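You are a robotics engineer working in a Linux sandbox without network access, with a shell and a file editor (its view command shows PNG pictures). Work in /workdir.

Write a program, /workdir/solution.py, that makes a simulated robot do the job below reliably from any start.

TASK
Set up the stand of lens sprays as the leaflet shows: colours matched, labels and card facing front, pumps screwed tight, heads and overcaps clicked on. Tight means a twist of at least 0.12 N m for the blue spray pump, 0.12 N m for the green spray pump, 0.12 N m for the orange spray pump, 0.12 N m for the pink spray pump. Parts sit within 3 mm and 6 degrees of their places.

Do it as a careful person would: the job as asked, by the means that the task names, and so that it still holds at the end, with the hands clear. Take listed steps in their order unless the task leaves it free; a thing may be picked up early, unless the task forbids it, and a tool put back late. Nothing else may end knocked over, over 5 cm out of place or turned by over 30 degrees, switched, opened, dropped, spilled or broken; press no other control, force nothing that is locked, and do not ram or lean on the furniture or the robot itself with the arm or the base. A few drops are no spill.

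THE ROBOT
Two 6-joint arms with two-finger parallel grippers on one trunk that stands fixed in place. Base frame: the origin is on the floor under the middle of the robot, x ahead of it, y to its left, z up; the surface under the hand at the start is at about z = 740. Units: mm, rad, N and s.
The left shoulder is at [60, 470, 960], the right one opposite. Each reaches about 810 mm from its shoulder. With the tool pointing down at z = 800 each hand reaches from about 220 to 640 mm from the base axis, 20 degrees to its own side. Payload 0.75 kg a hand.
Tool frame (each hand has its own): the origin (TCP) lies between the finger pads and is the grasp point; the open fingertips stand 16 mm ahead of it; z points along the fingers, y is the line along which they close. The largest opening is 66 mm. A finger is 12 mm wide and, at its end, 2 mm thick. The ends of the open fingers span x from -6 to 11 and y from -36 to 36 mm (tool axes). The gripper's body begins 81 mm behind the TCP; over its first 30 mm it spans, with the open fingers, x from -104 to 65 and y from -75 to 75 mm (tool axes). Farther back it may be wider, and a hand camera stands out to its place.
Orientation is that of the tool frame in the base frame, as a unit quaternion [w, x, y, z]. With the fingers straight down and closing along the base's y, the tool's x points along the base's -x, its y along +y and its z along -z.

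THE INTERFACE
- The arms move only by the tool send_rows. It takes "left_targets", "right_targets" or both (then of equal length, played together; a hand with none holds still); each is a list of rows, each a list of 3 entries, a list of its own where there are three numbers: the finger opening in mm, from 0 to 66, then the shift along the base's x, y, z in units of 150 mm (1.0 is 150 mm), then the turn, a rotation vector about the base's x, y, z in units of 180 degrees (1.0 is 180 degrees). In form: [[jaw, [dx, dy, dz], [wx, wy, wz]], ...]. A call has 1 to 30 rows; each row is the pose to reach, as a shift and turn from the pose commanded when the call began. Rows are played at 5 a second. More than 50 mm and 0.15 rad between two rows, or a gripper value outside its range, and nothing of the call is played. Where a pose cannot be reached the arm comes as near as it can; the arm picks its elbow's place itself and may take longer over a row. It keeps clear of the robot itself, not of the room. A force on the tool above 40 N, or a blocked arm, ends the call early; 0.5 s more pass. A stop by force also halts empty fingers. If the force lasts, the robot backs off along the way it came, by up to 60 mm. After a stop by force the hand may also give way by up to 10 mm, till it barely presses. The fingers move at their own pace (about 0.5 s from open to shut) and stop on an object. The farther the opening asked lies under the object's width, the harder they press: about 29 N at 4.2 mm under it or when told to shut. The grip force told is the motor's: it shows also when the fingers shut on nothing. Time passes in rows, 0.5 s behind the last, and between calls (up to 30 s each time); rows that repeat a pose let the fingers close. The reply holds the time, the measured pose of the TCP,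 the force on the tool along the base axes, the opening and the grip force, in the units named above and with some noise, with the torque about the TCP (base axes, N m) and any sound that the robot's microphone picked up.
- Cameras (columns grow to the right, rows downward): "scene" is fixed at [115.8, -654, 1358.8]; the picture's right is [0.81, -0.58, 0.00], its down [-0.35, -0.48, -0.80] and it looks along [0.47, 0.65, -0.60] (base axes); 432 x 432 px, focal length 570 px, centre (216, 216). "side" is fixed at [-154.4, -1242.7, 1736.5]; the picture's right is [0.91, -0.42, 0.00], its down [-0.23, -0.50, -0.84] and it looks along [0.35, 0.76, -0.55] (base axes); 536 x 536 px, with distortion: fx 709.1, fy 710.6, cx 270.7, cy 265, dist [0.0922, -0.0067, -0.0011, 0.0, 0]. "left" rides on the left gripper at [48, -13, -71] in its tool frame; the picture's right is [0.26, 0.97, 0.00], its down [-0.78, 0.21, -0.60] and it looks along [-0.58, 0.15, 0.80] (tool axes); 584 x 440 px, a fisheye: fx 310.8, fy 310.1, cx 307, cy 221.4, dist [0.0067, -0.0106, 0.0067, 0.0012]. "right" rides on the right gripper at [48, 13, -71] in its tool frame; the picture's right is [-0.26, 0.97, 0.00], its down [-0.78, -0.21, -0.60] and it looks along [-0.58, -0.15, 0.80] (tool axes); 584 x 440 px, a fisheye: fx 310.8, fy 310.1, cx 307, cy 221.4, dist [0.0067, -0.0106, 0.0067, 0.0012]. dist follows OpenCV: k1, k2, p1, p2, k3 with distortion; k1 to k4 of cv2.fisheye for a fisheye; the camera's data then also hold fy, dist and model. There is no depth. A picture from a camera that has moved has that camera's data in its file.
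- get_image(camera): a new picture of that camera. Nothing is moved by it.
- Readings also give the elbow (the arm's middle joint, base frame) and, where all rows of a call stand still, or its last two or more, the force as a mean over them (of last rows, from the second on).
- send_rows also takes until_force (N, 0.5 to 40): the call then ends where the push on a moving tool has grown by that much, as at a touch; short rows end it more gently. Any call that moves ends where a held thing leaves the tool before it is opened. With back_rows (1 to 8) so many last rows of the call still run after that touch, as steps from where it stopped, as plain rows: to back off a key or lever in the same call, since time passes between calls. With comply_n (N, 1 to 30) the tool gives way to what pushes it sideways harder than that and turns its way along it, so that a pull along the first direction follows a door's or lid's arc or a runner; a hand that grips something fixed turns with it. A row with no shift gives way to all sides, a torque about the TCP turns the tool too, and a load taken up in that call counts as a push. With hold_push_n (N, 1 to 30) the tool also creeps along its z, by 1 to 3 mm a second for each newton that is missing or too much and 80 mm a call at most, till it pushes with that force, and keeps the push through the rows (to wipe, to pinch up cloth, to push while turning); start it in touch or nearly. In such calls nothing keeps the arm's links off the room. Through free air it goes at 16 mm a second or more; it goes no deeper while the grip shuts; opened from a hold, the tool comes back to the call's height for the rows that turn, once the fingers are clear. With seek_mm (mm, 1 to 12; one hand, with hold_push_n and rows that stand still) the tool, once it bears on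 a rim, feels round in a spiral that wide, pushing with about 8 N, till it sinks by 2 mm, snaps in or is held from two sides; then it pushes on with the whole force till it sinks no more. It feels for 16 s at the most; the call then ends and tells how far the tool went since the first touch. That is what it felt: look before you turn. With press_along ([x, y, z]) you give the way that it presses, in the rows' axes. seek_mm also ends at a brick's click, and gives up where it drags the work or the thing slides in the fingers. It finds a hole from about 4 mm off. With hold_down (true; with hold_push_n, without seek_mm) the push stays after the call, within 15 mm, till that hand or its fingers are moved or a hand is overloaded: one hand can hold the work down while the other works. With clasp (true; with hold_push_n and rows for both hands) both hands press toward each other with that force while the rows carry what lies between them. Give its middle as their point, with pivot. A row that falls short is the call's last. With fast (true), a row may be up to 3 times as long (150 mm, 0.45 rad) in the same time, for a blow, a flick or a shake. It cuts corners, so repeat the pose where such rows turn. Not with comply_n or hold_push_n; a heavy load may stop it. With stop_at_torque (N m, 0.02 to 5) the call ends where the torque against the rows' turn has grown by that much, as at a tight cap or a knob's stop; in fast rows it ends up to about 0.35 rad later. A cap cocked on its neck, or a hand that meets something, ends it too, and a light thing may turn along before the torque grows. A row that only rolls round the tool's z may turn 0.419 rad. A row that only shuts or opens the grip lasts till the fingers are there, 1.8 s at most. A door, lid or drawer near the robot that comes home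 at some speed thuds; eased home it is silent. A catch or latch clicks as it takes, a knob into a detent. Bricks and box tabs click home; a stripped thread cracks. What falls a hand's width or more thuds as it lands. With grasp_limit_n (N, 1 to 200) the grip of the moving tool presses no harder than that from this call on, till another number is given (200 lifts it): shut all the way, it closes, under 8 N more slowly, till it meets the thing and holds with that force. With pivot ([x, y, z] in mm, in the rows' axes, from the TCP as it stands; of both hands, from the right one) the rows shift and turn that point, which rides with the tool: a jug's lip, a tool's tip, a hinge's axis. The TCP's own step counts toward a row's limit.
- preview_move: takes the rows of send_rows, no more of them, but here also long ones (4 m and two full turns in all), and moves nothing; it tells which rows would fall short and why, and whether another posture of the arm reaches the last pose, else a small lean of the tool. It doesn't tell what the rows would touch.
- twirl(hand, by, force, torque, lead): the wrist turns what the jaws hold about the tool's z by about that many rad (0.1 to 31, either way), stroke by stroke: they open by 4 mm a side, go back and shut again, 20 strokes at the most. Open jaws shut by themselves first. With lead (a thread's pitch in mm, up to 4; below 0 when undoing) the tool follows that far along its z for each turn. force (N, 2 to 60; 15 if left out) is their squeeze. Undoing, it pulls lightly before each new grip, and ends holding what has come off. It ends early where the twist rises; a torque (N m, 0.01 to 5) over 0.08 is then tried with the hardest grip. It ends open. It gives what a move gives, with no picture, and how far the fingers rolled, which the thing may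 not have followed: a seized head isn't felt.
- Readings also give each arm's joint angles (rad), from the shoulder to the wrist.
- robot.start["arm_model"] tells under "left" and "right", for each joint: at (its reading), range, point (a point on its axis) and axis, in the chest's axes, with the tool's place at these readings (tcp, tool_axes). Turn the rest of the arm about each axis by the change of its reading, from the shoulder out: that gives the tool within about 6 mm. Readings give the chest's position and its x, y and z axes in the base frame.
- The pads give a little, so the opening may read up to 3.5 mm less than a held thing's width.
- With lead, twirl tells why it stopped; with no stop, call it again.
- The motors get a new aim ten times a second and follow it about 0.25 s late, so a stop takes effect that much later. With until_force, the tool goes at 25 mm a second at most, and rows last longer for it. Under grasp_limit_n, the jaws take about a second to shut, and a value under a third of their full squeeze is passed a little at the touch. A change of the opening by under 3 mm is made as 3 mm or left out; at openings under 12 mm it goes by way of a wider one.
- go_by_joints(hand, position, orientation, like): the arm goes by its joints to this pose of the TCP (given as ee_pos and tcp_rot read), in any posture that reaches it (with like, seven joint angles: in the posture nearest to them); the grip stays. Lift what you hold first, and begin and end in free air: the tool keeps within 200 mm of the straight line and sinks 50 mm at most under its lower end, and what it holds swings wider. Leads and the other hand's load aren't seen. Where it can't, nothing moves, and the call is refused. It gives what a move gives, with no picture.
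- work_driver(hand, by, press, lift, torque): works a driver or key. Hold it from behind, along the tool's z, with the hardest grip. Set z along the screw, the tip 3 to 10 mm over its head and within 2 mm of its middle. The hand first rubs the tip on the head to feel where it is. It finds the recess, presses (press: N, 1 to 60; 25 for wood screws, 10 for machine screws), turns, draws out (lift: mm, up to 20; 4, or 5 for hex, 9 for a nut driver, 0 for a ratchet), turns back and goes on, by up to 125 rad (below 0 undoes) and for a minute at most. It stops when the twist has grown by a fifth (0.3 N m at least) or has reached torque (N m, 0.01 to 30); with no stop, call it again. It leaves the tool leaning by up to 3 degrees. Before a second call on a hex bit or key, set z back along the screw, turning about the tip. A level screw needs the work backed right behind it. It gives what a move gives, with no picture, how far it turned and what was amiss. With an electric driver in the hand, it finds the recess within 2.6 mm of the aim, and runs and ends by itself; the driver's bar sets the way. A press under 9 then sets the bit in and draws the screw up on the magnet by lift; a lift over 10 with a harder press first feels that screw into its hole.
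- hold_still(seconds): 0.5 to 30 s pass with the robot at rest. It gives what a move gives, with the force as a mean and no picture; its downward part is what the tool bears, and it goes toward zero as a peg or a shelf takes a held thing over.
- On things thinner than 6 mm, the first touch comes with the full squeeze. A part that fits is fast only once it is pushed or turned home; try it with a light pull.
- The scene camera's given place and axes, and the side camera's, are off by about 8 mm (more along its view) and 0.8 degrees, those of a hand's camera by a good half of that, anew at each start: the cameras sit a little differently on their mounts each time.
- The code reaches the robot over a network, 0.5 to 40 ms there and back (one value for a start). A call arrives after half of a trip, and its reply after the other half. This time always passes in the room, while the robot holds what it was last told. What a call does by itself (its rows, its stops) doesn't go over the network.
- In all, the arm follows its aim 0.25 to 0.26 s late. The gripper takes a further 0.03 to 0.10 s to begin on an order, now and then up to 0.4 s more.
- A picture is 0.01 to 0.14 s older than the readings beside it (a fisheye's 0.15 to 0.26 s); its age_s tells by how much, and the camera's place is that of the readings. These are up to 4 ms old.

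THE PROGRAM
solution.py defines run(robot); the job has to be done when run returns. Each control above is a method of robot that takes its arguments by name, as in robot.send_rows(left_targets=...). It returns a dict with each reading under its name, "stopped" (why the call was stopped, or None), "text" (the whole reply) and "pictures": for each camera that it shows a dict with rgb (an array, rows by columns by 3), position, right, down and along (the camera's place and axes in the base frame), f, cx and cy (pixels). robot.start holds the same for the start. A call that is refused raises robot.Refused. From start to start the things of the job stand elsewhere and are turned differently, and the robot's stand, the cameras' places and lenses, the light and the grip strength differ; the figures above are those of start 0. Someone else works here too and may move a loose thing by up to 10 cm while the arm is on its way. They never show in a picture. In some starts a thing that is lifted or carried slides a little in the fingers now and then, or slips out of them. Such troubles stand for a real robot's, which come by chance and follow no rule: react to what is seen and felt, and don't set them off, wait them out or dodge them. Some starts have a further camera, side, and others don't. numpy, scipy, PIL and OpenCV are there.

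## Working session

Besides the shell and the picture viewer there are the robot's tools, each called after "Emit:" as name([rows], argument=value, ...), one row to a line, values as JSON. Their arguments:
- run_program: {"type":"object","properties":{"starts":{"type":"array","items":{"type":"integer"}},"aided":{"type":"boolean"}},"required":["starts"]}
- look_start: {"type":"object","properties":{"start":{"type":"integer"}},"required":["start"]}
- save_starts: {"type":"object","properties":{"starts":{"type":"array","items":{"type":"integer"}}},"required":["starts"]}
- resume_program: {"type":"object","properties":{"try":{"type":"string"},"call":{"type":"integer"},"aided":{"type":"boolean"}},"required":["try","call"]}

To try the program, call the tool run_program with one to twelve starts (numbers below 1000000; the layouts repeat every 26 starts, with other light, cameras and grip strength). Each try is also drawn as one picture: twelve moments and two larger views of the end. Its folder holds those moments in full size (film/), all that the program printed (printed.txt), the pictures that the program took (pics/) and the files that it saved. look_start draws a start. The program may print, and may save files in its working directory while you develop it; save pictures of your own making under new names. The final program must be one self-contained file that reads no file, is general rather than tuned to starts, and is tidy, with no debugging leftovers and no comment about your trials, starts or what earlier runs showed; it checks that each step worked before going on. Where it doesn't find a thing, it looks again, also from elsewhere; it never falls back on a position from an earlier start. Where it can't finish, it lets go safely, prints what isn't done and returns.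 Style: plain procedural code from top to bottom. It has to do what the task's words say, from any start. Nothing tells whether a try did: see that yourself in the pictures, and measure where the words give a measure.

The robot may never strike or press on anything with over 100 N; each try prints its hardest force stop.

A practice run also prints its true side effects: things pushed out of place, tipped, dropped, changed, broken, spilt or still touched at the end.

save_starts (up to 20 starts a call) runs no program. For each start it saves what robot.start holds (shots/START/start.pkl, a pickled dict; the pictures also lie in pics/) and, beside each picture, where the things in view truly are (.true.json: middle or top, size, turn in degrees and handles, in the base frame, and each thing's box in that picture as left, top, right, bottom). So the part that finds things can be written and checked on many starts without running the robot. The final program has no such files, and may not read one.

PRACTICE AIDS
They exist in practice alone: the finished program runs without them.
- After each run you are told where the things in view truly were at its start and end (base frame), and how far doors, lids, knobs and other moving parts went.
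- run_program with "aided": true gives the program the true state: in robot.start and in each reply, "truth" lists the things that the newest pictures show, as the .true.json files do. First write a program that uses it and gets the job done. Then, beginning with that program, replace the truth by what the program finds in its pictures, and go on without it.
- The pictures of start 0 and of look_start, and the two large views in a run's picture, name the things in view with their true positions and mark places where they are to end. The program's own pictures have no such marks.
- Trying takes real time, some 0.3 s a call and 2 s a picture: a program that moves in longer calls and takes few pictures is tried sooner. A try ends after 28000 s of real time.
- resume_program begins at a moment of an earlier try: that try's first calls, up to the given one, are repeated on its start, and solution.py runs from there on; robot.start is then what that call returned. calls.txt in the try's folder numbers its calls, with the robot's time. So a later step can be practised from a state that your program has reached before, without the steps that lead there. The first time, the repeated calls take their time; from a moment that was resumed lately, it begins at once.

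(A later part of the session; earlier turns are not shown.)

Emit:
run_program(starts=[156,158,162,170,171,173,174,175,177,179,180,181], aided=false)

```text
start 156: the program ran to its end; ended at 2838 s after 2318 calls; force stops 0; side effects: none; picture: runs/031_start156/film.png
truly, at the start (base frame, mm): blue atomiser bottle middle [335.0, 100.0, 786.0], turned 75.0 degrees; green atomiser bottle middle [710.0, 153.0, 757.0], turned -60.0 degrees; orange atomiser bottle middle [447.0, 158.0, 786.0], turned -91.0 degrees; pink atomiser bottle middle [473.0, 212.0, 786.0], turned -32.0 degrees; header card middle [640.0, 180.0, 835.0], turned -90.0 degrees; blue spray pump middle [638.0, -115.0, 795.0], turned -90.0 degrees; blue spray head middle [493.0, -235.0, 756.0], turned -90.0 degrees; blue overcap middle [416.0, -180.0, 760.0], turned -122.0 degrees; green spray pump middle [638.0, -235.0, 795.0], turned -90.0 degrees; green spray head middle [553.0, -235.0, 756.0], turned -90.0 degrees; green overcap middle [373.0, -170.0, 762.0], turned -90.0 degrees; orange spray pump middle [638.0, -55.0, 795.0], turned -90.0 degrees; orange spray head middle [504.0, -177.0, 756.0], turned -59.0 degrees; orange overcap middle [433.0, -235.0, 762.0], turned -90.0 degrees; pink spray pump middle [638.0, -175.0, 795.0], turned -90.0 degrees; pink spray head middle [553.0, -170.0, 756.0], turned -90.0 degrees
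truly, at the end (base frame, mm): blue atomiser bottle middle [510.0, 108.0, 796.0], turned -90.0 degrees; green atomiser bottle middle [511.0, 48.0, 796.0], turned -89.0 degrees; orange atomiser bottle middle [511.0, -12.0, 796.0], turned -90.0 degrees; pink atomiser bottle middle [511.0, -71.0, 796.0], turned -90.0 degrees; header card middle [558.0, 18.0, 844.0], turned -90.0 degrees; blue spray pump middle [510.0, 108.0, 811.0], turned -15.0 degrees; blue spray head middle [510.0, 108.0, 851.0], turned -89.0 degrees; blue overcap middle [510.0, 108.0, 850.0], turned 83.0 degrees; green spray pump middle [511.0, 48.0, 811.0], turned -89.0 degrees; green spray head middle [511.0, 48.0, 851.0], turned -93.0 degrees; green overcap middle [511.0, 48.0, 850.0], turned -141.0 degrees; orange spray pump middle [511.0, -12.0, 811.0], turned -121.0 degrees; orange spray head middle [511.0, -12.0, 851.0], turned -87.0 degrees; orange overcap middle [511.0, -12.0, 850.0], turned 44.0 degrees; pink spray pump middle [511.0, -71.0, 811.0], turned -122.0 degrees; pink spray head middle [511.0, -71.0, 851.0], turned -89.0 degrees
The stand is set up.

start 158: the program ran to its end; ended at 2414 s after 2000 calls; force stops 0; side effects: none; picture: runs/031_start158/film.png
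truly, at the start (base frame, mm): blue atomiser bottle middle [365.0, 283.0, 786.0], turned 0.0 degrees; green atomiser bottle middle [292.0, 37.0, 786.0], turned -28.0 degrees; orange atomiser bottle middle [311.0, 121.0, 786.0], turned 6.0 degrees; pink atomiser bottle middle [482.0, 304.0, 786.0], turned 22.0 degrees; header card middle [590.0, 180.0, 835.0], turned -90.0 degrees; blue spray pump middle [588.0, -115.0, 795.0], turned -90.0 degrees; blue spray head middle [443.0, -235.0, 756.0], turned -90.0 degrees; blue overcap middle [383.0, -170.0, 762.0], turned -90.0 degrees; green spray pump middle [588.0, -235.0, 795.0], turned -90.0 degrees; green spray head middle [503.0, -235.0, 756.0], turned -90.0 degrees; green overcap middle [337.0, -186.0, 760.0], turned 117.0 degrees; orange spray pump middle [588.0, -55.0, 795.0], turned -90.0 degrees; orange spray head middle [458.0, -179.0, 756.0], turned 2.0 degrees; orange overcap middle [383.0, -235.0, 762.0], turned -90.0 degrees; pink spray pump middle [588.0, -175.0, 795.0], turned -90.0 degrees; pink spray head middle [503.0, -170.0, 756.0], turned -90.0 degrees
truly, at the end (base frame, mm): blue atomiser bottle middle [461.0, 108.0, 796.0], turned -90.0 degrees; green atomiser bottle middle [460.0, 47.0, 796.0], turned -90.0 degrees; orange atomiser bottle middle [460.0, -13.0, 796.0], turned -91.0 degrees; pink atomiser bottle middle [460.0, -73.0, 796.0], turned -91.0 degrees; header card middle [505.0, 16.0, 844.0], turned -91.0 degrees; blue spray pump middle [461.0, 108.0, 811.0], turned -45.0 degrees; blue spray head middle [461.0, 108.0, 851.0], turned -90.0 degrees; blue overcap middle [461.0, 108.0, 850.0], turned -110.0 degrees; green spray pump middle [460.0, 47.0, 811.0], turned 1.0 degrees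; green spray head middle [460.0, 47.0, 851.0], turned -89.0 degrees; green overcap middle [460.0, 47.0, 850.0], turned -178.0 degrees; orange spray pump middle [460.0, -13.0, 811.0], turned -60.0 degrees; orange spray head middle [460.0, -13.0, 851.0], turned -92.0 degrees; orange overcap middle [460.0, -13.0, 850.0], turned 32.0 degrees; pink spray pump middle [460.0, -73.0, 811.0], turned -15.0 degrees; pink spray head middle [460.0, -73.0, 851.0], turned -91.0 degrees
The stand is set up.

start 162: the program ran to its end; ended at 3127 s after 2652 calls; force stops 0; side effects: none; picture: runs/031_start162/film.png
truly, at the start (base frame, mm): blue atomiser bottle middle [420.0, -92.0, 786.0], turned -8.0 degrees; green atomiser bottle middle [473.0, -8.0, 786.0], turned -103.0 degrees; orange atomiser bottle middle [606.0, 230.0, 786.0], turned 61.0 degrees; pink atomiser bottle middle [511.0, 246.0, 786.0], turned -59.0 degrees; header card middle [690.0, 130.0, 835.0], turned -90.0 degrees; blue spray pump middle [688.0, -165.0, 795.0], turned -90.0 degrees; blue spray head middle [549.0, -298.0, 756.0], turned 155.0 degrees; blue overcap middle [481.0, -237.0, 760.0], turned -4.0 degrees; green spray pump middle [688.0, -285.0, 795.0], turned -90.0 degrees; green spray head middle [603.0, -285.0, 756.0], turned -90.0 degrees; green overcap middle [435.0, -232.0, 760.0], turned -156.0 degrees; orange spray pump middle [688.0, -105.0, 795.0], turned -90.0 degrees; orange spray head middle [543.0, -220.0, 756.0], turned -90.0 degrees; orange overcap middle [483.0, -285.0, 762.0], turned -90.0 degrees; pink spray pump middle [688.0, -225.0, 795.0], turned -90.0 degrees; pink spray head middle [603.0, -220.0, 756.0], turned -90.0 degrees
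truly, at the end (base frame, mm): blue atomiser bottle middle [569.0, 68.0, 796.0], turned -90.0 degrees; green atomiser bottle middle [568.0, 8.0, 796.0], turned -90.0 degrees; orange atomiser bottle middle [567.0, -52.0, 796.0], turned -91.0 degrees; pink atomiser bottle middle [566.0, -113.0, 796.0], turned -91.0 degrees; header card middle [610.0, -23.0, 844.0], turned -91.0 degrees; blue spray pump middle [569.0, 68.0, 811.0], turned -47.0 degrees; blue spray head middle [569.0, 68.0, 851.0], turned -94.0 degrees; blue overcap middle [569.0, 68.0, 850.0], turned -151.0 degrees; green spray pump middle [568.0, 8.0, 811.0], turned -77.0 degrees; green spray head middle [568.0, 8.0, 851.0], turned -85.0 degrees; green overcap middle [568.0, 8.0, 850.0], turned -153.0 degrees; orange spray pump middle [567.0, -52.0, 811.0], turned -48.0 degrees; orange spray head middle [567.0, -52.0, 851.0], turned -90.0 degrees; orange overcap middle [567.0, -52.0, 850.0], turned 45.0 degrees; pink spray pump middle [566.0, -113.0, 811.0], turned -107.0 degrees; pink spray head middle [566.0, -113.0, 851.0], turned -90.0 degrees
green cap: the green cap is not where it was
card: its corner is not at the end of the slot
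The stand is set up.

start 170: the program ran to its end; ended at 3024 s after 2510 calls; force stops 0; side effects: none; picture: runs/031_start170/film.png
truly, at the start (base frame, mm): blue atomiser bottle middle [462.0, 157.0, 786.0], turned 57.0 degrees; green atomiser bottle middle [600.0, 256.0, 786.0], turned 157.0 degrees; orange atomiser bottle middle [551.0, 188.0, 786.0], turned 159.0 degrees; pink atomiser bottle middle [402.0, 26.0, 786.0], turned -95.0 degrees; header card middle [690.0, 130.0, 835.0], turned -90.0 degrees; blue spray pump middle [688.0, -165.0, 795.0], turned -90.0 degrees; blue spray head middle [551.0, -275.0, 756.0], turned -91.0 degrees; blue overcap middle [483.0, -220.0, 762.0], turned -90.0 degrees; green spray pump middle [688.0, -285.0, 795.0], turned -90.0 degrees; green spray head middle [618.0, -265.0, 756.0], turned -144.0 degrees; green overcap middle [423.0, -220.0, 762.0], turned -90.0 degrees; orange spray pump middle [688.0, -105.0, 795.0], turned -90.0 degrees; orange spray head middle [556.0, -209.0, 756.0], turned -135.0 degrees; orange overcap middle [483.0, -285.0, 762.0], turned -90.0 degrees; pink spray pump middle [688.0, -225.0, 795.0], turned -90.0 degrees; pink spray head middle [603.0, -220.0, 756.0], turned -90.0 degrees
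truly, at the end (base frame, mm): blue atomiser bottle middle [562.0, 62.0, 796.0], turned -89.0 degrees; green atomiser bottle middle [564.0, 1.0, 796.0], turned -89.0 degrees; orange atomiser bottle middle [565.0, -58.0, 796.0], turned -89.0 degrees; pink atomiser bottle middle [566.0, -119.0, 796.0], turned -89.0 degrees; header card middle [612.0, -27.0, 844.0], turned -89.0 degrees; blue spray pump middle [562.0, 62.0, 811.0], turned -36.0 degrees; blue spray head middle [562.0, 62.0, 851.0], turned -92.0 degrees; blue overcap middle [562.0, 62.0, 850.0], turned -133.0 degrees; green spray pump middle [564.0, 1.0, 811.0], turned -39.0 degrees; green spray head middle [564.0, 1.0, 851.0], turned -85.0 degrees; green overcap middle [564.0, 1.0, 850.0], turned -110.0 degrees; orange spray pump middle [565.0, -58.0, 811.0], turned -134.0 degrees; orange spray head middle [565.0, -58.0, 851.0], turned -86.0 degrees; orange overcap middle [565.0, -58.0, 850.0], turned -6.0 degrees; pink spray pump middle [566.0, -119.0, 811.0], turned -104.0 degrees; pink spray head middle [566.0, -119.0, 851.0], turned -88.0 degrees
green bottle: the left arm was stopped: stopped in row 9 (left hand): the held thing left the tool; the commanded pose is now the measured one
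The stand is set up.

start 171: the program ran to its end; ended at 3023 s after 2445 calls; force stops 0; side effects: none; picture: runs/031_start171/film.png
truly, at the start (base frame, mm): blue atomiser bottle middle [468.0, 144.0, 786.0], turned -173.0 degrees; green atomiser bottle middle [489.0, -92.0, 786.0], turned -110.0 degrees; orange atomiser bottle middle [387.0, -52.0, 786.0], turned -94.0 degrees; pink atomiser bottle middle [481.0, -20.0, 786.0], turned 65.0 degrees; header card middle [690.0, 80.0, 835.0], turned -90.0 degrees; blue spray pump middle [688.0, -215.0, 795.0], turned -90.0 degrees; blue spray head middle [542.0, -353.0, 756.0], turned 20.0 degrees; blue overcap middle [469.0, -270.0, 760.0], turned -161.0 degrees; green spray pump middle [688.0, -335.0, 795.0], turned -90.0 degrees; green spray head middle [587.0, -347.0, 756.0], turned 170.0 degrees; green overcap middle [407.0, -271.0, 760.0], turned -55.0 degrees; orange spray pump middle [688.0, -155.0, 795.0], turned -90.0 degrees; orange spray head middle [543.0, -270.0, 756.0], turned -90.0 degrees; orange overcap middle [483.0, -335.0, 762.0], turned -90.0 degrees; pink spray pump middle [688.0, -275.0, 795.0], turned -90.0 degrees; pink spray head middle [584.0, -263.0, 756.0], turned -4.0 degrees
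truly, at the end (base frame, mm): blue atomiser bottle middle [566.0, 15.0, 796.0], turned -89.0 degrees; green atomiser bottle middle [567.0, -45.0, 796.0], turned -90.0 degrees; orange atomiser bottle middle [567.0, -105.0, 796.0], turned -89.0 degrees; pink atomiser bottle middle [568.0, -165.0, 796.0], turned -90.0 degrees; header card middle [612.0, -74.0, 844.0], turned -90.0 degrees; blue spray pump middle [566.0, 15.0, 811.0], turned -44.0 degrees; blue spray head middle [566.0, 15.0, 851.0], turned -86.0 degrees; blue overcap middle [566.0, 15.0, 850.0], turned 135.0 degrees; green spray pump middle [567.0, -45.0, 811.0], turned 16.0 degrees; green spray head middle [567.0, -45.0, 851.0], turned -86.0 degrees; green overcap middle [567.0, -45.0, 850.0], turned -120.0 degrees; orange spray pump middle [567.0, -105.0, 811.0], turned -59.0 degrees; orange spray head middle [567.0, -105.0, 851.0], turned -92.0 degrees; orange overcap middle [567.0, -105.0, 850.0], turned 29.0 degrees; pink spray pump middle [568.0, -165.0, 811.0], turned -29.0 degrees; pink spray head middle [568.0, -165.0, 851.0], turned -90.0 degrees
blue head: the blue head cannot be brought to its place as it is held
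blue head: the blue head cannot be brought to its place as it is held
The stand is set up.

start 173: the program ran to its end; ended at 2677 s after 2220 calls; force stops 0; side effects: none; picture: runs/031_start173/film.png
truly, at the start (base frame, mm): blue atomiser bottle middle [298.0, 97.0, 786.0], turned 71.0 degrees; green atomiser bottle middle [299.0, 357.0, 786.0], turned 71.0 degrees; orange atomiser bottle middle [412.0, 310.0, 786.0], turned 25.0 degrees; pink atomiser bottle middle [491.0, 335.0, 786.0], turned -118.0 degrees; header card middle [590.0, 230.0, 835.0], turned -90.0 degrees; blue spray pump middle [588.0, -65.0, 795.0], turned -90.0 degrees; blue spray head middle [435.0, -203.0, 756.0], turned -40.0 degrees; blue overcap middle [383.0, -120.0, 762.0], turned -90.0 degrees; green spray pump middle [588.0, -185.0, 795.0], turned -90.0 degrees; green spray head middle [503.0, -185.0, 756.0], turned -90.0 degrees; green overcap middle [323.0, -120.0, 762.0], turned -90.0 degrees; orange spray pump middle [588.0, -5.0, 795.0], turned -90.0 degrees; orange spray head middle [443.0, -120.0, 756.0], turned -90.0 degrees; orange overcap middle [383.0, -185.0, 762.0], turned -90.0 degrees; pink spray pump middle [588.0, -125.0, 795.0], turned -90.0 degrees; pink spray head middle [489.0, -117.0, 756.0], turned 139.0 degrees
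truly, at the end (base frame, mm): blue atomiser bottle middle [479.0, 162.0, 796.0], turned -94.0 degrees; green atomiser bottle middle [474.0, 102.0, 796.0], turned -94.0 degrees; orange atomiser bottle middle [470.0, 42.0, 796.0], turned -94.0 degrees; pink atomiser bottle middle [466.0, -18.0, 796.0], turned -94.0 degrees; header card middle [515.0, 69.0, 844.0], turned -94.0 degrees; blue spray pump middle [479.0, 162.0, 811.0], turned -63.0 degrees; blue overcap middle [479.0, 162.0, 850.0], turned -36.0 degrees; green spray pump middle [474.0, 102.0, 811.0], turned -34.0 degrees; green spray head middle [474.0, 102.0, 851.0], turned -93.0 degrees; green overcap middle [474.0, 102.0, 850.0], turned -74.0 degrees; orange spray pump middle [470.0, 42.0, 811.0], turned -51.0 degrees; orange spray head middle [470.0, 42.0, 851.0], turned -93.0 degrees; orange overcap middle [470.0, 42.0, 850.0], turned 165.0 degrees; pink spray pump middle [466.0, -18.0, 811.0], turned -34.0 degrees; pink spray head middle [466.0, -18.0, 851.0], turned -91.0 degrees; pink overcap middle [466.0, -18.0, 850.0], turned -63.0 degrees
green cap: the green cap is not where it was
The stand is set up.

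start 174: the program ran to its end; ended at 2766 s after 2265 calls; force stops 0; side effects: none; picture: runs/031_start174/film.png
truly, at the start (base frame, mm): blue atomiser bottle middle [434.0, -45.0, 786.0], turned 15.0 degrees; green atomiser bottle middle [719.0, 165.0, 757.0], turned 8.0 degrees; orange atomiser bottle middle [426.0, -129.0, 786.0], turned -88.0 degrees; pink atomiser bottle middle [355.0, 136.0, 786.0], turned -148.0 degrees; header card middle [640.0, 130.0, 835.0], turned -90.0 degrees; blue spray pump middle [638.0, -165.0, 795.0], turned -90.0 degrees; blue spray head middle [493.0, -285.0, 756.0], turned -90.0 degrees; blue overcap middle [444.0, -216.0, 760.0], turned 139.0 degrees; green spray pump middle [638.0, -285.0, 795.0], turned -90.0 degrees; green spray head middle [553.0, -285.0, 756.0], turned -90.0 degrees; green overcap middle [373.0, -220.0, 762.0], turned -90.0 degrees; orange spray pump middle [638.0, -105.0, 795.0], turned -90.0 degrees; orange spray head middle [493.0, -220.0, 756.0], turned -90.0 degrees; orange overcap middle [433.0, -285.0, 762.0], turned -90.0 degrees; pink spray pump middle [638.0, -225.0, 795.0], turned -90.0 degrees; pink spray head middle [573.0, -219.0, 756.0], turned -126.0 degrees
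truly, at the end (base frame, mm): blue atomiser bottle middle [511.0, 62.0, 796.0], turned -90.0 degrees; green atomiser bottle middle [511.0, 2.0, 796.0], turned -89.0 degrees; orange atomiser bottle middle [511.0, -58.0, 796.0], turned -89.0 degrees; pink atomiser bottle middle [511.0, -118.0, 796.0], turned -91.0 degrees; header card middle [556.0, -28.0, 844.0], turned -90.0 degrees; blue spray pump middle [511.0, 62.0, 811.0], turned -15.0 degrees; blue spray head middle [511.0, 62.0, 851.0], turned -92.0 degrees; blue overcap middle [511.0, 62.0, 850.0], turned -101.0 degrees; green spray pump middle [511.0, 2.0, 811.0], turned -46.0 degrees; green spray head middle [511.0, 2.0, 851.0], turned -89.0 degrees; green overcap middle [511.0, 2.0, 850.0], turned 160.0 degrees; orange spray pump middle [511.0, -58.0, 811.0], turned -89.0 degrees; orange spray head middle [511.0, -58.0, 851.0], turned -92.0 degrees; orange overcap middle [511.0, -58.0, 850.0], turned 16.0 degrees; pink spray pump middle [511.0, -118.0, 811.0], turned -1.0 degrees; pink spray head middle [511.0, -118.0, 851.0], turned -88.0 degrees
green head: the green head is no longer where it was
The stand is set up.

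start 175: the program ran to its end; ended at 2956 s after 2467 calls; force stops 0; side effects: none; picture: runs/031_start175/film.png
truly, at the start (base frame, mm): blue atomiser bottle middle [475.0, 158.0, 786.0], turned -158.0 degrees; green atomiser bottle middle [539.0, 194.0, 786.0], turned -101.0 degrees; orange atomiser bottle middle [400.0, 45.0, 786.0], turned -60.0 degrees; pink atomiser bottle middle [436.0, -44.0, 786.0], turned -57.0 degrees; header card middle [690.0, 130.0, 835.0], turned -90.0 degrees; blue spray pump middle [688.0, -165.0, 795.0], turned -90.0 degrees; blue spray head middle [543.0, -285.0, 756.0], turned -90.0 degrees; blue overcap middle [483.0, -220.0, 762.0], turned -90.0 degrees; green spray pump middle [688.0, -285.0, 795.0], turned -90.0 degrees; green spray head middle [603.0, -285.0, 756.0], turned -90.0 degrees; green overcap middle [423.0, -220.0, 762.0], turned -90.0 degrees; orange spray pump middle [688.0, -105.0, 795.0], turned -90.0 degrees; orange spray head middle [543.0, -220.0, 756.0], turned -90.0 degrees; orange overcap middle [483.0, -285.0, 762.0], turned -90.0 degrees; pink spray pump middle [688.0, -225.0, 795.0], turned -90.0 degrees; pink spray head middle [586.0, -216.0, 756.0], turned 56.0 degrees
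truly, at the end (base frame, mm): blue atomiser bottle middle [559.0, 63.0, 796.0], turned -89.0 degrees; green atomiser bottle middle [559.0, 4.0, 796.0], turned -90.0 degrees; orange atomiser bottle middle [559.0, -56.0, 796.0], turned -89.0 degrees; pink atomiser bottle middle [559.0, -117.0, 796.0], turned -89.0 degrees; header card middle [606.0, -26.0, 844.0], turned -89.0 degrees; blue spray pump middle [559.0, 63.0, 811.0], turned -44.0 degrees; blue spray head middle [559.0, 63.0, 851.0], turned -99.0 degrees; blue overcap middle [559.0, 63.0, 850.0], turned -138.0 degrees; green spray pump middle [559.0, 4.0, 811.0], turned -44.0 degrees; green spray head middle [559.0, 4.0, 851.0], turned -87.0 degrees; green overcap middle [559.0, 4.0, 850.0], turned -132.0 degrees; orange spray pump middle [559.0, -56.0, 811.0], turned -57.0 degrees; orange spray head middle [559.0, -56.0, 851.0], turned -90.0 degrees; orange overcap middle [559.0, -56.0, 850.0], turned -18.0 degrees; pink spray pump middle [559.0, -117.0, 811.0], turned -104.0 degrees; pink spray head middle [559.0, -117.0, 851.0], turned -90.0 degrees
The stand is set up.

start 177: the program ran to its end; ended at 2660 s after 2196 calls; force stops 0; side effects: none; picture: runs/031_start177/film.png
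truly, at the start (base frame, mm): blue atomiser bottle middle [537.0, 211.0, 786.0], turned 56.0 degrees; green atomiser bottle middle [668.0, 86.0, 777.0], turned 44.0 degrees; orange atomiser bottle middle [373.0, -81.0, 786.0], turned -49.0 degrees; pink atomiser bottle middle [334.0, 78.0, 786.0], turned -135.0 degrees; header card middle [590.0, 80.0, 835.0], turned -90.0 degrees; blue spray pump middle [588.0, -215.0, 795.0], turned -90.0 degrees; blue spray head middle [443.0, -335.0, 756.0], turned -90.0 degrees; blue overcap middle [383.0, -270.0, 762.0], turned -90.0 degrees; green spray pump middle [588.0, -335.0, 795.0], turned -90.0 degrees; green spray head middle [503.0, -335.0, 756.0], turned -90.0 degrees; green overcap middle [323.0, -270.0, 762.0], turned -90.0 degrees; orange spray pump middle [588.0, -155.0, 795.0], turned -90.0 degrees; orange spray head middle [454.0, -267.0, 756.0], turned -121.0 degrees; orange overcap middle [383.0, -335.0, 762.0], turned -90.0 degrees; pink spray pump middle [588.0, -275.0, 795.0], turned -90.0 degrees; pink spray head middle [503.0, -270.0, 756.0], turned -90.0 degrees
truly, at the end (base frame, mm): blue atomiser bottle middle [459.0, 12.0, 796.0], turned -91.0 degrees; green atomiser bottle middle [460.0, -48.0, 796.0], turned -90.0 degrees; orange atomiser bottle middle [460.0, -108.0, 796.0], turned -90.0 degrees; pink atomiser bottle middle [460.0, -168.0, 796.0], turned -90.0 degrees; header card middle [502.0, -78.0, 844.0], turned -90.0 degrees; blue spray pump middle [459.0, 12.0, 811.0], turned -1.0 degrees; blue spray head middle [459.0, 12.0, 851.0], turned -89.0 degrees; blue overcap middle [459.0, 12.0, 850.0], turned 149.0 degrees; green spray pump middle [460.0, -48.0, 811.0], turned -44.0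 degrees; green spray head middle [459.0, -48.0, 851.0], turned -100.0 degrees; green overcap middle [460.0, -48.0, 850.0], turned -84.0 degrees; orange spray pump middle [460.0, -108.0, 811.0], turned -90.0 degrees; orange spray head middle [460.0, -108.0, 851.0], turned -89.0 degrees; orange overcap middle [460.0, -108.0, 850.0], turned -38.0 degrees; pink spray pump middle [460.0, -168.0, 811.0], turned -134.0 degrees; pink spray head middle [460.0, -168.0, 851.0], turned -92.0 degrees
blue cap: the blue cap is no longer where it was
The stand is set up.

start 179: the program ran to its end; ended at 2891 s after 2361 calls; force stops 0; side effects: none; picture: runs/031_start179/film.png
truly, at the start (base frame, mm): blue atomiser bottle middle [432.0, 218.0, 786.0], turned 65.0 degrees; green atomiser bottle middle [313.0, -24.0, 786.0], turned 121.0 degrees; orange atomiser bottle middle [280.0, -91.0, 786.0], turned -59.0 degrees; pink atomiser bottle middle [670.0, 170.0, 777.0], turned 49.0 degrees; header card middle [590.0, 130.0, 835.0], turned -90.0 degrees; blue spray pump middle [588.0, -165.0, 795.0], turned -90.0 degrees; blue spray head middle [443.0, -285.0, 756.0], turned -90.0 degrees; blue overcap middle [383.0, -220.0, 762.0], turned -90.0 degrees; green spray pump middle [588.0, -285.0, 795.0], turned -90.0 degrees; green spray head middle [494.0, -300.0, 756.0], turned 124.0 degrees; green overcap middle [341.0, -224.0, 760.0], turned -6.0 degrees; orange spray pump middle [588.0, -105.0, 795.0], turned -90.0 degrees; orange spray head middle [443.0, -220.0, 756.0], turned -90.0 degrees; orange overcap middle [400.0, -304.0, 760.0], turned -26.0 degrees; pink spray pump middle [588.0, -225.0, 795.0], turned -90.0 degrees; pink spray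 head middle [503.0, -220.0, 756.0], turned -90.0 degrees
truly, at the end (base frame, mm): blue atomiser bottle middle [461.0, 61.0, 796.0], turned -90.0 degrees; green atomiser bottle middle [462.0, 1.0, 796.0], turned -90.0 degrees; orange atomiser bottle middle [461.0, -60.0, 796.0], turned -91.0 degrees; pink atomiser bottle middle [461.0, -120.0, 796.0], turned -91.0 degrees; header card middle [509.0, -30.0, 844.0], turned -90.0 degrees; blue spray pump middle [461.0, 61.0, 811.0], turned -15.0 degrees; blue spray head middle [461.0, 61.0, 851.0], turned -90.0 degrees; blue overcap middle [461.0, 61.0, 850.0], turned -163.0 degrees; green spray pump middle [462.0, 1.0, 811.0], turned 45.0 degrees; green spray head middle [462.0, 1.0, 851.0], turned -91.0 degrees; green overcap middle [462.0, 1.0, 850.0], turned -161.0 degrees; orange spray pump middle [461.0, -60.0, 811.0], turned -30.0 degrees; orange spray head middle [461.0, -60.0, 851.0], turned -91.0 degrees; orange overcap middle [461.0, -60.0, 850.0], turned 152.0 degrees; pink spray pump middle [461.0, -120.0, 811.0], turned -1.0 degrees; pink spray head middle [461.0, -120.0, 851.0], turned -93.0 degrees
The stand is set up.

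start 180: the program ran to its end; ended at 2635 s after 2184 calls; force stops 0; side effects: none; picture: runs/031_start180/film.png
truly, at the start (base frame, mm): blue atomiser bottle middle [354.0, 252.0, 786.0], turned -36.0 degrees; green atomiser bottle middle [491.0, 230.0, 786.0], turned 44.0 degrees; orange atomiser bottle middle [445.0, 306.0, 786.0], turned 35.0 degrees; pink atomiser bottle middle [441.0, 21.0, 786.0], turned -28.0 degrees; header card middle [640.0, 180.0, 835.0], turned -90.0 degrees; blue spray pump middle [638.0, -115.0, 795.0], turned -90.0 degrees; blue spray head middle [493.0, -235.0, 756.0], turned -90.0 degrees; blue overcap middle [450.0, -186.0, 760.0], turned 153.0 degrees; green spray pump middle [638.0, -235.0, 795.0], turned -90.0 degrees; green spray head middle [553.0, -235.0, 756.0], turned -90.0 degrees; green overcap middle [373.0, -170.0, 762.0], turned -90.0 degrees; orange spray pump middle [638.0, -55.0, 795.0], turned -90.0 degrees; orange spray head middle [493.0, -170.0, 756.0], turned -90.0 degrees; orange overcap middle [433.0, -235.0, 762.0], turned -90.0 degrees; pink spray pump middle [638.0, -175.0, 795.0], turned -90.0 degrees; pink spray head middle [553.0, -170.0, 756.0], turned -90.0 degrees
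truly, at the end (base frame, mm): blue atomiser bottle middle [510.0, 109.0, 796.0], turned -90.0 degrees; green atomiser bottle middle [509.0, 49.0, 796.0], turned -90.0 degrees; orange atomiser bottle middle [509.0, -11.0, 796.0], turned -89.0 degrees; pink atomiser bottle middle [509.0, -71.0, 796.0], turned -90.0 degrees; header card middle [554.0, 19.0, 844.0], turned -90.0 degrees; blue spray pump middle [510.0, 109.0, 811.0], turned -29.0 degrees; blue spray head middle [510.0, 109.0, 851.0], turned -90.0 degrees; blue overcap middle [510.0, 109.0, 850.0], turned -114.0 degrees; green spray pump middle [509.0, 49.0, 811.0], turned -47.0 degrees; green spray head middle [509.0, 49.0, 851.0], turned -90.0 degrees; green overcap middle [509.0, 49.0, 850.0], turned -137.0 degrees; orange spray pump middle [509.0, -11.0, 811.0], turned -136.0 degrees; orange spray head middle [509.0, -11.0, 851.0], turned -89.0 degrees; orange overcap middle [509.0, -11.0, 850.0], turned 49.0 degrees; pink spray pump middle [509.0, -71.0, 811.0], turned -90.0 degrees; pink spray head middle [509.0, -71.0, 851.0], turned -90.0 degrees
blue head: the blue head is no longer where it was
The stand is set up.

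start 181: the program ran to its end; ended at 2602 s after 2057 calls; force stops 0; side effects: none; picture: runs/031_start181/film.png
truly, at the start (base frame, mm): blue atomiser bottle middle [448.0, 90.0, 786.0], turned 87.0 degrees; green atomiser bottle middle [594.0, 126.0, 786.0], turned -48.0 degrees; orange atomiser bottle middle [332.0, 61.0, 786.0], turned -154.0 degrees; pink atomiser bottle middle [437.0, 203.0, 786.0], turned -79.0 degrees; header card middle [640.0, 80.0, 835.0], turned -90.0 degrees; blue spray pump middle [638.0, -215.0, 795.0], turned -90.0 degrees; blue spray head middle [493.0, -335.0, 756.0], turned -90.0 degrees; blue overcap middle [433.0, -270.0, 762.0], turned -90.0 degrees; green spray pump middle [638.0, -335.0, 795.0], turned -90.0 degrees; green spray head middle [553.0, -335.0, 756.0], turned -90.0 degrees; green overcap middle [373.0, -270.0, 762.0], turned -90.0 degrees; orange spray pump middle [638.0, -155.0, 795.0], turned -90.0 degrees; orange spray head middle [473.0, -285.0, 756.0], turned -78.0 degrees; orange overcap middle [429.0, -326.0, 760.0], turned -65.0 degrees; pink spray pump middle [638.0, -275.0, 795.0], turned -90.0 degrees; pink spray head middle [553.0, -270.0, 756.0], turned -90.0 degrees
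truly, at the end (base frame, mm): blue atomiser bottle middle [509.0, 7.0, 796.0], turned -91.0 degrees; green atomiser bottle middle [508.0, -54.0, 796.0], turned -91.0 degrees; orange atomiser bottle middle [508.0, -113.0, 796.0], turned -92.0 degrees; pink atomiser bottle middle [507.0, -173.0, 796.0], turned -91.0 degrees; header card middle [555.0, -84.0, 844.0], turned -91.0 degrees; blue spray pump middle [509.0, 7.0, 811.0], turned -36.0 degrees; blue spray head middle [493.0, -334.0, 756.0], turned -89.0 degrees; blue overcap middle [432.0, -270.0, 762.0], turned -89.0 degrees; green spray pump middle [508.0, -54.0, 811.0], turned -62.0 degrees; green spray head middle [508.0, -54.0, 851.0], turned -87.0 degrees; green overcap middle [508.0, -54.0, 850.0], turned 34.0 degrees; orange spray pump middle [508.0, -113.0, 811.0], turned -91.0 degrees; orange spray head middle [508.0, -113.0, 851.0], turned -96.0 degrees; orange overcap middle [508.0, -113.0, 850.0], turned 172.0 degrees; pink spray pump middle [507.0, -173.0, 811.0], turned -91.0 degrees; pink spray head middle [507.0, -173.0, 851.0], turned -96.0 degrees
blue pump: the left arm was stopped: stopped in row 3 (left hand): the held thing left the tool; the commanded pose is now the measured one
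blue pump: neither hand can turn it
blue pump: neither hand can turn it
blue pump: neither hand can turn it
blue pump: neither hand can turn it
blue pump: neither hand can turn it
blue pump: neither hand can turn it
blue pump: neither hand can turn it
blue pump: neither hand can turn it
blue pump: neither hand can turn it
blue pump: neither hand can turn it
blue pump: neither hand can turn it
green cap: the green cap is no longer where it was
Not done: blue pump, blue head, blue cap
```

```bash
cd /workdir && cp solution.py dev/solution_031.py && ls runs/031_start181 | head -20; ls runs/031_start181/pics | wc -l; grep -n "left the tool" runs/031_start181/calls.txt | cut -c1-300; grep -n "left the tool" runs/031_start170/calls.txt | cut -c1-300; sed -n 1,5p runs/031_start181/calls.txt | cut -c1-400
```

```text
calls.txt
film
film.png
pics
printed.txt
solution.py
814
1 0.8 s go_by_joints
2 1.5 s go_by_joints
3 3.3 s send_rows
4 5.9 s send_rows
5 5.9 s get_image
```

```bash
cd /workdir && cat src/j_job.py src/k_run.py
```

```text
# ---------------------------------------------------------------- the steps of the leaflet

TWIST, THREAD_LENGTH, THREAD_PITCH = 0.12, 6.0, 2.0
CARD_TILT, CARD_ENDS = 5.5 * DEG, np.array([[0, -110, 0], [0, 110, 0]])
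FACE_ON, EDGE_ON = (-1, 0.3, 0.6), (-0.4, 1, 0.3)


def seated(base, seat):
    """The pose at a seat on a base, facing the way that the stand faces."""
    return pose(apply(base["pose"], seat), the("stand")["pose"][:3, :3])


def misplacement(thing, seat, hand):
    """Looks how far a thing that was let go lies off its seat: the shift, and the turn about the upright."""
    views, back, base = [look(hand)], backed_off(tool_pose(hand), 1.2), thing["base"]
    if is_free(hand, back):
        slide(hand, back, jaw=max(STATE["jaw"][hand], 30), rest=1)
        views.append(look(hand))
    places = (seat, thing["seat"][:3, 3])
    for _ in range(2):
        trials = []
        for place in places:
            seat_on(thing, base, inverse(base["pose"]) @ seated(base, place))
            trials.append((fit_resting(thing, views, 1.5, 2.5) * (0.85 if trials else 1), inverse(base["pose"]) @ thing["pose"]))
        quality, found = max(trials, key=lambda trial: trial[0])
        seat_on(thing, base, found)
        if quality > SEEN[thing["kind"]]:
            break
        fit_resting(the("stand"), views, 10)
    else:
        raise Failed(f"the {name_of(thing)} is not seen in its place")
    if thing["kind"] == "bottle":
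        if mark_shown(thing, LABEL, views, thing["pose"]) < 0.5:
            orient(thing, views + view_of(middle_of(thing)[None], [thing], toward=FRONT + 0.6 * UP, away=200))
        seat_on(thing, base, inverse(base["pose"]) @ thing["pose"])
    miss = inverse(seated(base, seat)) @ thing["pose"]
    note("RESULT", name_of(thing), miss[:3, 3], rotvec(miss[:3, :3])[2] / DEG, np.array([trial[0] for trial in trials]))
    return miss[:3, 3], rotvec(miss[:3, :3])[2]


def stand_bottle(bottle):
    stand, seat = the("stand"), POCKETS[bottle["colour"]]
    pick_up(bottle, [seated(stand, seat)])
    insert(bottle, stand, seat, stand["pose"][:3, :3])
    shift, yaw = misplacement(bottle, seat, let_go(bottle, stand))
    if norm(shift) > 5 or abs(yaw) > 10 * DEG:
        raise Failed("it does not sit in its pocket with the label to the front")
    seat_on(bottle, stand, pose(seat))


def drop_in(pump, bottle):
    """Sets a pump loosely on a bottle's neck."""
    goals, loose = turned(seated(bottle, SEATS["pump"]), 15), SEATS["pump"] + THREAD_LENGTH * UP
    pump["turns"] = 0.0
    pick_up(pump, goals)
    insert(pump, bottle, SEATS["pump"], best_goal(pump, goals, 80)[:3, :3])
    if norm(misplacement(pump, loose, let_go(pump, bottle))[0]) > 5:
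        raise Failed("it does not sit on the neck")


def screwing_arc(pump):
    """The hand, and its grasps along the best stroke round a pump's collar."""
    best = (-np.inf, None, None)
    for hand in HANDS:
        for pitch in (35, 45, 55, 65):
            rots = aimed(np.arange(165, -166, -15) * DEG, pitch * DEG)
            grasps = pose(10.5 * UP - rots @ (PAD + (0, 0, 10)), rots)
            tools = moved(grasps, pump["pose"][:3, 3])
            cost = posture_cost(hand, tools, "head")
            cost[clearance(hand, moved(tools, -6 * UP), 36, (pump,), alone=True) < 0] = np.inf
            for count in (9, 7, 5, 4):
                merits = 0.75 * count - np.lib.stride_tricks.sliding_window_view(cost, count).max(1)
                if merits.max() > best[0]:
                    best = (merits.max(), hand, grasps[merits.argmax():][:count])
    if best[1] is None:
        raise Failed("neither hand can turn it")
    return best[1:]


def stroke(hand, pump, grasps, force, free=None, limit=np.inf):
    """Turns the fingers round a pump, open or shut with a force, and goes back.

    Given the twists of a free stroke, it goes piece by piece, returns the twists read beyond
    those, and ends where three in a row pass a limit.
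    """
    middle, twists = pump["pose"][:3, 3], []
    path = solve_joints(hand, moved(grasps[1:], middle))
    if force:
        grip(hand, force)
    for piece in [path] if free is None else path[:, None]:
        drive(hand, piece, force=-2 * UP * bool(force), point=middle, pace=12, rest=1)
        twists += [0.0] * len(piece) if free is None else [STATE["reading"][hand + "_ft_torque"][2] - free[len(twists)]]
        if len(twists) > 2 and np.mean(twists[-3:]) > limit:
            break
    drive(hand, [joints(hand)])
    set_jaw(hand, 36)
    drive(hand, solve_joints(hand, moved(grasps[len(twists)::-1], middle + 2 * UP)), pace=25)
    learn_bias(hand)
    return twists


def screw_tight(pump, bottle):
    """Turns a pump down its thread stroke by stroke, till a firm grip meets well over the twist asked for."""
    hand, grasps = screwing_arc(pump)
    note("ARC", hand, len(grasps), np.arctan2(grasps[0, 1, 2], grasps[0, 0, 2]) / DEG, np.arcsin(-grasps[0, 2, 2]) / DEG)
    park(OTHER[hand])
    follow_thread(pump, bottle)
    close_in(hand, pump, inverse(pump["pose"]) @ moved(grasps[0], pump["pose"][:3, 3]), 36)
    follow_thread(pump, bottle)
    free, force, tight, most = stroke(hand, pump, grasps, 0, np.zeros(len(grasps))), 14, False, pump["turns"] + 6
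    while pump["turns"] < most and not tight:
        follow_thread(pump, bottle)
        if fit_resting(bottle, [look(hand)], 1.0, 0.4) < 0.12:
            raise Failed("it is not seen between the fingers")
        descend(hand, moved(grasps[0], pump["pose"][:3, 3]), PAD + (0, 0, 10), within=0.8)
        limit, near = TWIST if force == 14 else 1.5 * TWIST, (pump["turns"] + 0.6) * THREAD_PITCH > THREAD_LENGTH
        twists = stroke(hand, pump, grasps, force, free if near else None, limit)
        pump["turns"] += len(twists) / 24
        note("STROKE", pump["turns"], force, np.array(twists))
        tight = force > 14 and np.mean(twists[-3:]) > limit
        if np.mean(twists[-3:]) > TWIST or (pump["turns"] - 1) * THREAD_PITCH > THREAD_LENGTH:
            force = min(force + 6, 38 if (pump["turns"] - 0.2) * THREAD_PITCH > THREAD_LENGTH else 20)
    withdraw(hand, 36)
    if not tight:
        raise Failed("it does not get tight")
    misplacement(pump, SEATS["pump"], hand)
    seat_on(pump, bottle, pose(SEATS["pump"]))


def follow_thread(pump, bottle):
    seat_on(pump, bottle, pose(SEATS["pump"] + max(THREAD_LENGTH - pump["turns"] * THREAD_PITCH, 0) * UP))


def fit_pump(pump):
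    bottle = the("bottle", pump["colour"])
    if pump.get("base") and not pump["sure"]:
        inspect(pump)
    if not pump.get("base"):
        drop_in(pump, bottle)
    mark("screw_" + pump["colour"])
    screw_tight(pump, bottle)


def press_top(thing, beyond):
    """Leans with shut fingertips on the top of a head or an overcap, a little beyond its middle; returns the hand."""
    rots = aimed(*lattice(np.arange(-180, 180, 15), [45, 55, 65]).T * DEG)
    top = apply(thing["pose"], 2 * SHAPES[thing["kind"]][0]["middle"])
    tools = pose(top - rots @ FINGERTIP + beyond * unit(rots[..., 2] * (1, 1, 0)), rots)
    costs = np.array([np.where(clearance(hand, tools, 30, (thing,), alone=True) > 3, posture_cost(hand, tools, "cap"), np.inf)
                      + norm(solve_joints(hand, tools) - joints(hand)) for hand in HANDS])
    if not np.isfinite(costs.min()):
        raise Failed("neither hand can press it")
    number, k = np.unravel_index(costs.argmin(), costs.shape)
    hand = HANDS[number]
    note("TOP", hand, np.arctan2(rots[k, 1, 2], rots[k, 0, 2]) / DEG, np.arcsin(-rots[k, 2, 2]) / DEG)
    park(OTHER[hand])
    close_in(hand, thing, inverse(thing["pose"]) @ tools[k], 0)
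    press(hand, 32)
    withdraw(hand, 0)
    return hand


def click_on(thing):
    """Sets a head or an overcap on its pump and presses it till it snaps home."""
    pump, seat = the("pump", thing["colour"]), SEATS[thing["kind"]]
    if thing.get("base") and not thing["sure"] and not STATE["snaps"]:
        inspect(thing)
    if not STATE["snaps"] and (not thing.get("base") or thing["seat"][2, 3] > seat[2] + 13):
        goals = turned(seated(pump, seat), 15)
        pick_up(thing, goals)
        mark("held_" + name_of(thing).replace(" ", "_"))
        insert(thing, pump, seat, best_goal(thing, goals, 45)[:3, :3])
        if thing["kind"] == "head" and not STATE["snaps"]:
            press(thing["hand"], 27)
        shift = misplacement(thing, seat, let_go(thing, pump))[0]
        if not STATE["snaps"] and (norm(shift[:2]) > 5 or shift[2] > 13):
            raise Failed("it does not sit on its pump")
    for beyond in (0.7, 3, -2):
        if not STATE["snaps"]:
            seat_on(thing, pump, pose(seat + np.clip(thing["seat"][2, 3] - seat[2], 1, 6) * UP))
            misplacement(thing, seat, press_top(thing, beyond))
    note("SNAPPED", STATE["snaps"])
    if not STATE["snaps"]:
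        raise Failed("it does not click on")
    seat_on(thing, pump, pose(seat))


def hold_card(card, goal, hands):
    """Has one of some hands hold the card so that it reaches a goal; if need be, they pass it on."""
    between = pose((420, 0, MAT_TOP + 145), the("stand")["pose"][:3, :3])
    goal = between if goal is None else goal
    for takes in range(5):
        hand = card.get("hand")
        if hand in hands:
            tools = np.array([tool_for(card, goal, up) for up in (0, 40, 80)])
            stretched = solve_joints(hand, tools)[:, 2].min() < 0.5 and OTHER[hand] in hands and takes < 2
            if joint_room(hand, tools[:2]).min() > -0.06 and not stretched:
                return
        if hand:
            park(OTHER[hand])
            travel(hand, tool_for(card, between), pace=20)
        elif not card["sure"]:
            find_card(card)
            card["sure"] = True
        plan = (plan_move(card, [moved(goal, 50 * UP)] + [between] * (not hand), hands=hands, makeshift=4)
                or plan_move(card, [goal], hands=hands) or plan_move(card, [between]))
        if plan is None:
            break
        note("PLAN card", STATE["dbg"])
        take(card, plan)
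        mark("card_" + card["hand"])
    raise Failed("no way is found to move it")


def fit_over_groove(card, base, views, wide, high):
    """Measures the held card and the base under it in pictures from two sides."""
    base_quality, trials = fit_resting(base, views, wide, high), []
    for frame in (card["pose"], card["gripped"]):
        if not trials or trials[0][0] < 0.42:
            card["pose"] = frame
            trials.append((max(fit_held(card, views) for _ in range(3)), card["pose"]))
    quality, card["pose"] = max(trials, key=lambda trial: trial[0])
    if base_quality < 0.2 or quality < 0.28:
        raise Failed("it is not seen over the groove")
    card["gripped"] = card["pose"]


def fit_corner(card, corner, view, slot=None):
    """Measures the held card in a picture; a corner's distance stays as it was, or is given by the slot that it is in."""
    known = apply(place_of(card), corner)
    sight = unit(known - view["eye"][:3, 3])
    if fit_held(card, [view]) < 0.2:
        raise Failed("it is not seen in the hand")
    way = sight * (1, 1, 0)
    if slot is not None and abs(sight @ slot[:3, 0]) > 0.25:
        known, way = apply(slot, corner), slot[:3, 0]
    shift = (known - apply(place_of(card), corner)) @ way / (sight @ way) * sight
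    card["pose"] = moved(card["pose"], shift @ tool_pose(card["hand"])[:3, :3])


def corner_miss(card, goal, corner, inside=False):
    """Looks how far a corner of the held card, over a groove or inside it, is from its goal along the stand's axes."""
    fit_corner(card, corner, look(OTHER[card["hand"]]), goal if inside else None)
    miss = (apply(place_of(card), corner) - apply(goal, corner)) @ the("stand")["pose"][:3, :3]
    note("  corner", miss, rotvec(place_of(card)[:3, :3] @ goal[:3, :3].T) / DEG)
    return miss


def heights_in_slot(card, corner):
    """Looks where the slot is, and how high over its floor are the corner that is in it and the other one."""
    view, stand = look(OTHER[card["hand"]]), the("stand")
    if fit_resting(stand, [view], 2.5, 0.5) < 0.2 and fit_resting(stand, [view], 8, 0.5) < 0.2:
        raise Failed("the stand has shifted")
    slot = stand["pose"] @ pose(SLOT)
    fit_corner(card, corner, view, slot)
    ends = apply(inverse(slot) @ place_of(card), [corner, -corner])
    note(" LEVEL", (ends[0] - corner).round(), round(ends[1, 2]))
    if ends[0, 2] > 19 or abs(ends[0, 1] - corner[1]) > 8:
        raise Failed("its corner is not at the end of the slot")
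    return slot, ends[:, 2]


def swing_corner(card, corner, across, drop):
    """One small step by waist and shoulder alone, which takes a corner of the card across and down."""
    slopes = jacobian(card["hand"], joints(card["hand"]), apply(place_of(card), corner))[:3, :2]
    change = np.linalg.solve(np.array([the("stand")["pose"][:3, 0], -UP]) @ slopes, (across, drop))
    nudge(card["hand"], np.pad(change, (0, 4)), drop)


def watch_corner(card, base, place, corner, toward):
    """A list of one picture of a groove's end and the card over it."""
    points = apply(base["pose"] @ place, [corner + 20 * UP, 0.8 * corner + 100 * UP])
    return watch(OTHER[card["hand"]], points, [card, base], (), np.multiply(toward, (1, np.sign(corner[1]), 1)), 200)


def find_groove(card, tilted, corner, depth, sweep):
    """Lowers a corner of the card onto a groove and sweeps it across; tells whether it drops in."""
    asides = list(sweep * np.array([0, 0, 1, 2, 1, 0, -1, -2]))
    for up in (21, 17, 13):
        slide(card["hand"], tool_for(card, tilted, depth + up), pace=4)
    for _ in range(22):
        across, _, height = corner_miss(card, tilted, corner) - depth * UP
        if height < -3:
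            return abs(across) < 4.5
        asides = asides[int(height < 1):]
        if not asides:
            break
        astray = asides[0] - across
        drop = 1.5 if height < 1 else np.clip(height + (-3 if abs(astray) > 0.7 else 1), 0, 3)
        swing_corner(card, corner, np.clip(0.8 * astray, -3, 3), drop)
    return False


def sink_corner(card, tilted, corner, depth, lowest):
    """Lowers a corner that has dropped into a groove to a height; tells whether it is well inside."""
    note(" SINK")
    height = (apply(place_of(card), corner) - apply(tilted, corner))[2]
    for _ in range(7):
        swing_corner(card, corner, 0, np.clip(height - lowest, 1, 3.5))
        height = corner_miss(card, tilted, corner, True)[2]
        if height < lowest + 1.5:
            break
    return height < depth - 6


def dip_corner(card, base, place, depth, lowest, hands):
    """Sinks the tilted card's far corner to a height in a groove, a little short of its end; returns that corner."""
    hold_card(card, base["pose"] @ place, hands)
    hand, far = card["hand"], SIDE[card["hand"]]
    corner = np.array([0, 110 * far, 0])
    slanted = place @ pose(corner - (0, 10 * far, 0), turn(0, -CARD_TILT * far)) @ pose(-corner)
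    park(OTHER[hand])
    travel(hand, tool_for(card, base["pose"] @ slanted, depth + 25), pace=20)
    for sweep in (0.8, -1.0, 1.3):
        views = watch_corner(card, base, place, corner, FACE_ON) + watch_corner(card, base, place, corner, EDGE_ON)
        fit_over_groove(card, base, views, 4, 2.5)
        fit_resting(base, views[-1:], 0.7, 0.5)
        mark("card_over")
        tilted = base["pose"] @ slanted
        if find_groove(card, tilted, corner, depth, sweep) and sink_corner(card, tilted, corner, depth, lowest):
            return corner
        lift(hand, 20)
    raise Failed("its corner does not find the groove")


def leave_card(card, goal):
    """Lets the card go and looks how high its two ends rest over a goal."""
    watcher = OTHER[let_go(card)]
    quality = fit_card(card, [look(watcher)], [card["pose"], goal])
    heights = apply(inverse(goal) @ card["pose"], CARD_ENDS)[:, 2]
    note("MISS card", quality, heights, rotvec(card["pose"][:3, :3]) / DEG)
    if quality < 0.2:
        raise Failed("it is not seen in the groove")
    return heights


def card_to_slot(card):
    """With one corner in the slot, the card is slid to that end, levelled and let down."""
    stand = the("stand")
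    corner = dip_corner(card, stand, pose(SLOT), 20, 9, HANDS)
    hand = card["hand"]
    views = [look(OTHER[hand])] + watch_corner(card, stand, pose(SLOT), corner, FACE_ON)
    fit_over_groove(card, stand, views, 1.5, 1)
    slot, heights = stand["pose"] @ pose(SLOT), [8]
    note(" ENDS", apply(inverse(slot) @ place_of(card), corner) - corner, apply(inverse(slot) @ place_of(card), -corner)[2])
    for push in (3, 5, 7, 9):
        for tilt in (CARD_TILT, 0):
            place = pose(corner + push * unit(corner), turn(0, -tilt * SIDE[hand])) @ pose(-corner)
            drive(hand, line_to(hand, tool_for(card, slot @ place, np.clip(heights[0], 3, 8)), 2), pace=2)
            slot, heights = heights_in_slot(card, corner)
        if heights[1] < 16:
            break
    else:
        raise Failed("its other corner does not find the slot")
    for height in (0, -3):
        aside = (place_of(card) - slot)[:3, 3] * (1, 1, 0)
        drive(hand, line_to(hand, tool_for(card, moved(slot, aside), height), 2), pace=2)
        slot, heights = heights_in_slot(card, corner)
        if heights.max() < 4:
            break
    if leave_card(card, slot).max() > 5:
        raise Failed("it does not sit down in the slot")


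def card_to_holder(card):
    """The holder's groove is no longer than the card, so the card's left end is left resting on its rim."""
    place = pose(GROOVE, turn(1, -2 * DEG))
    dip_corner(card, the("holder"), place, 17, 3, ["left"])
    if leave_card(card, the("holder")["pose"] @ place).min() > 10:
        raise Failed("it does not sit down in the holder")


def is_behind_card(thing):
    x, y, _ = apply(inverse(the("holder")["pose"]), middle_of(thing)) - GROOVE
    return x > 0 and abs(y) < 170


def bring_forward(bottle):
    """The right hand holds the card out of the way while the left one sets a bottle down in the open."""
    hold_card(the("card"), None, ["right"])
    park("left")
    park("right")
    inspect(bottle)
    plan = plan_move(bottle, way_stations(bottle))
    if plan is None:
        raise Failed("no way is found to take it from behind the card")
    note("PLAN", name_of(bottle), STATE["dbg"])
    take(bottle, plan)
    set_down(bottle, plan["goal"])


# ---------------------------------------------------------------- the job

STEPS = (("bottle", stand_bottle), ("pump", fit_pump), ("head", click_on), ("cap", click_on))


def set_up(parts, done):
    card, colours = the("card"), ONLY(parts)
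    for kind, step in STEPS:
        for _ in range(3):
            for thing in sorted((parts[kind, colour] for colour in colours), key=is_behind_card):
                if name_of(thing) in done:
                    continue
                mark(kind + "_" + thing["colour"])
                if kind == "bottle" and is_behind_card(thing):
                    attempt(bring_forward, thing, 3)
                    mark("brought")
                    if card.get("hand") and not attempt(card_to_holder, card, 3):
                        attempt(card_to_slot, card, 3)
                    mark("returned")
                if attempt(step, thing):
                    done.append(name_of(thing))
        colours = [colour for colour in colours if f"{colour} {kind}" in done]
        if STOP == kind:
            return
    mark("card")
    if attempt(card_to_slot, card, 8):
        done.append("card")


def give_up(load):
    """Lowers a thing that could not be put anywhere till it bears, and lets it go."""
    hand = load["hand"]
    height = apply(place_of(load), outer_points(load))[:, 2].min() - MAT_TOP + 12
    descend(hand, moved(tool_pose(hand), -height * UP), FINGERTIP, height + 5)
    let_go(load)


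def job(robot, parts=None, done=None):
    done = done or []
    try:
        if parts is None:
            take_over(robot)
            parts = find_all(survey())
        STATE["parts"], STATE["done"] = parts, done
        set_up(parts, done)
    except Failed as trouble:
        print(trouble)
    for hand in HANDS:
        try:
            if load_of(hand):
                give_up(load_of(hand))
            park(hand)
        except Failed as trouble:
            print(trouble)
    left = [name for name in [f"{colour} {kind}" for kind, _ in STEPS for colour in COLOURS] + ["card"] if name not in done]
    print("Not done: " + ", ".join(left) if left else "The stand is set up.")
```

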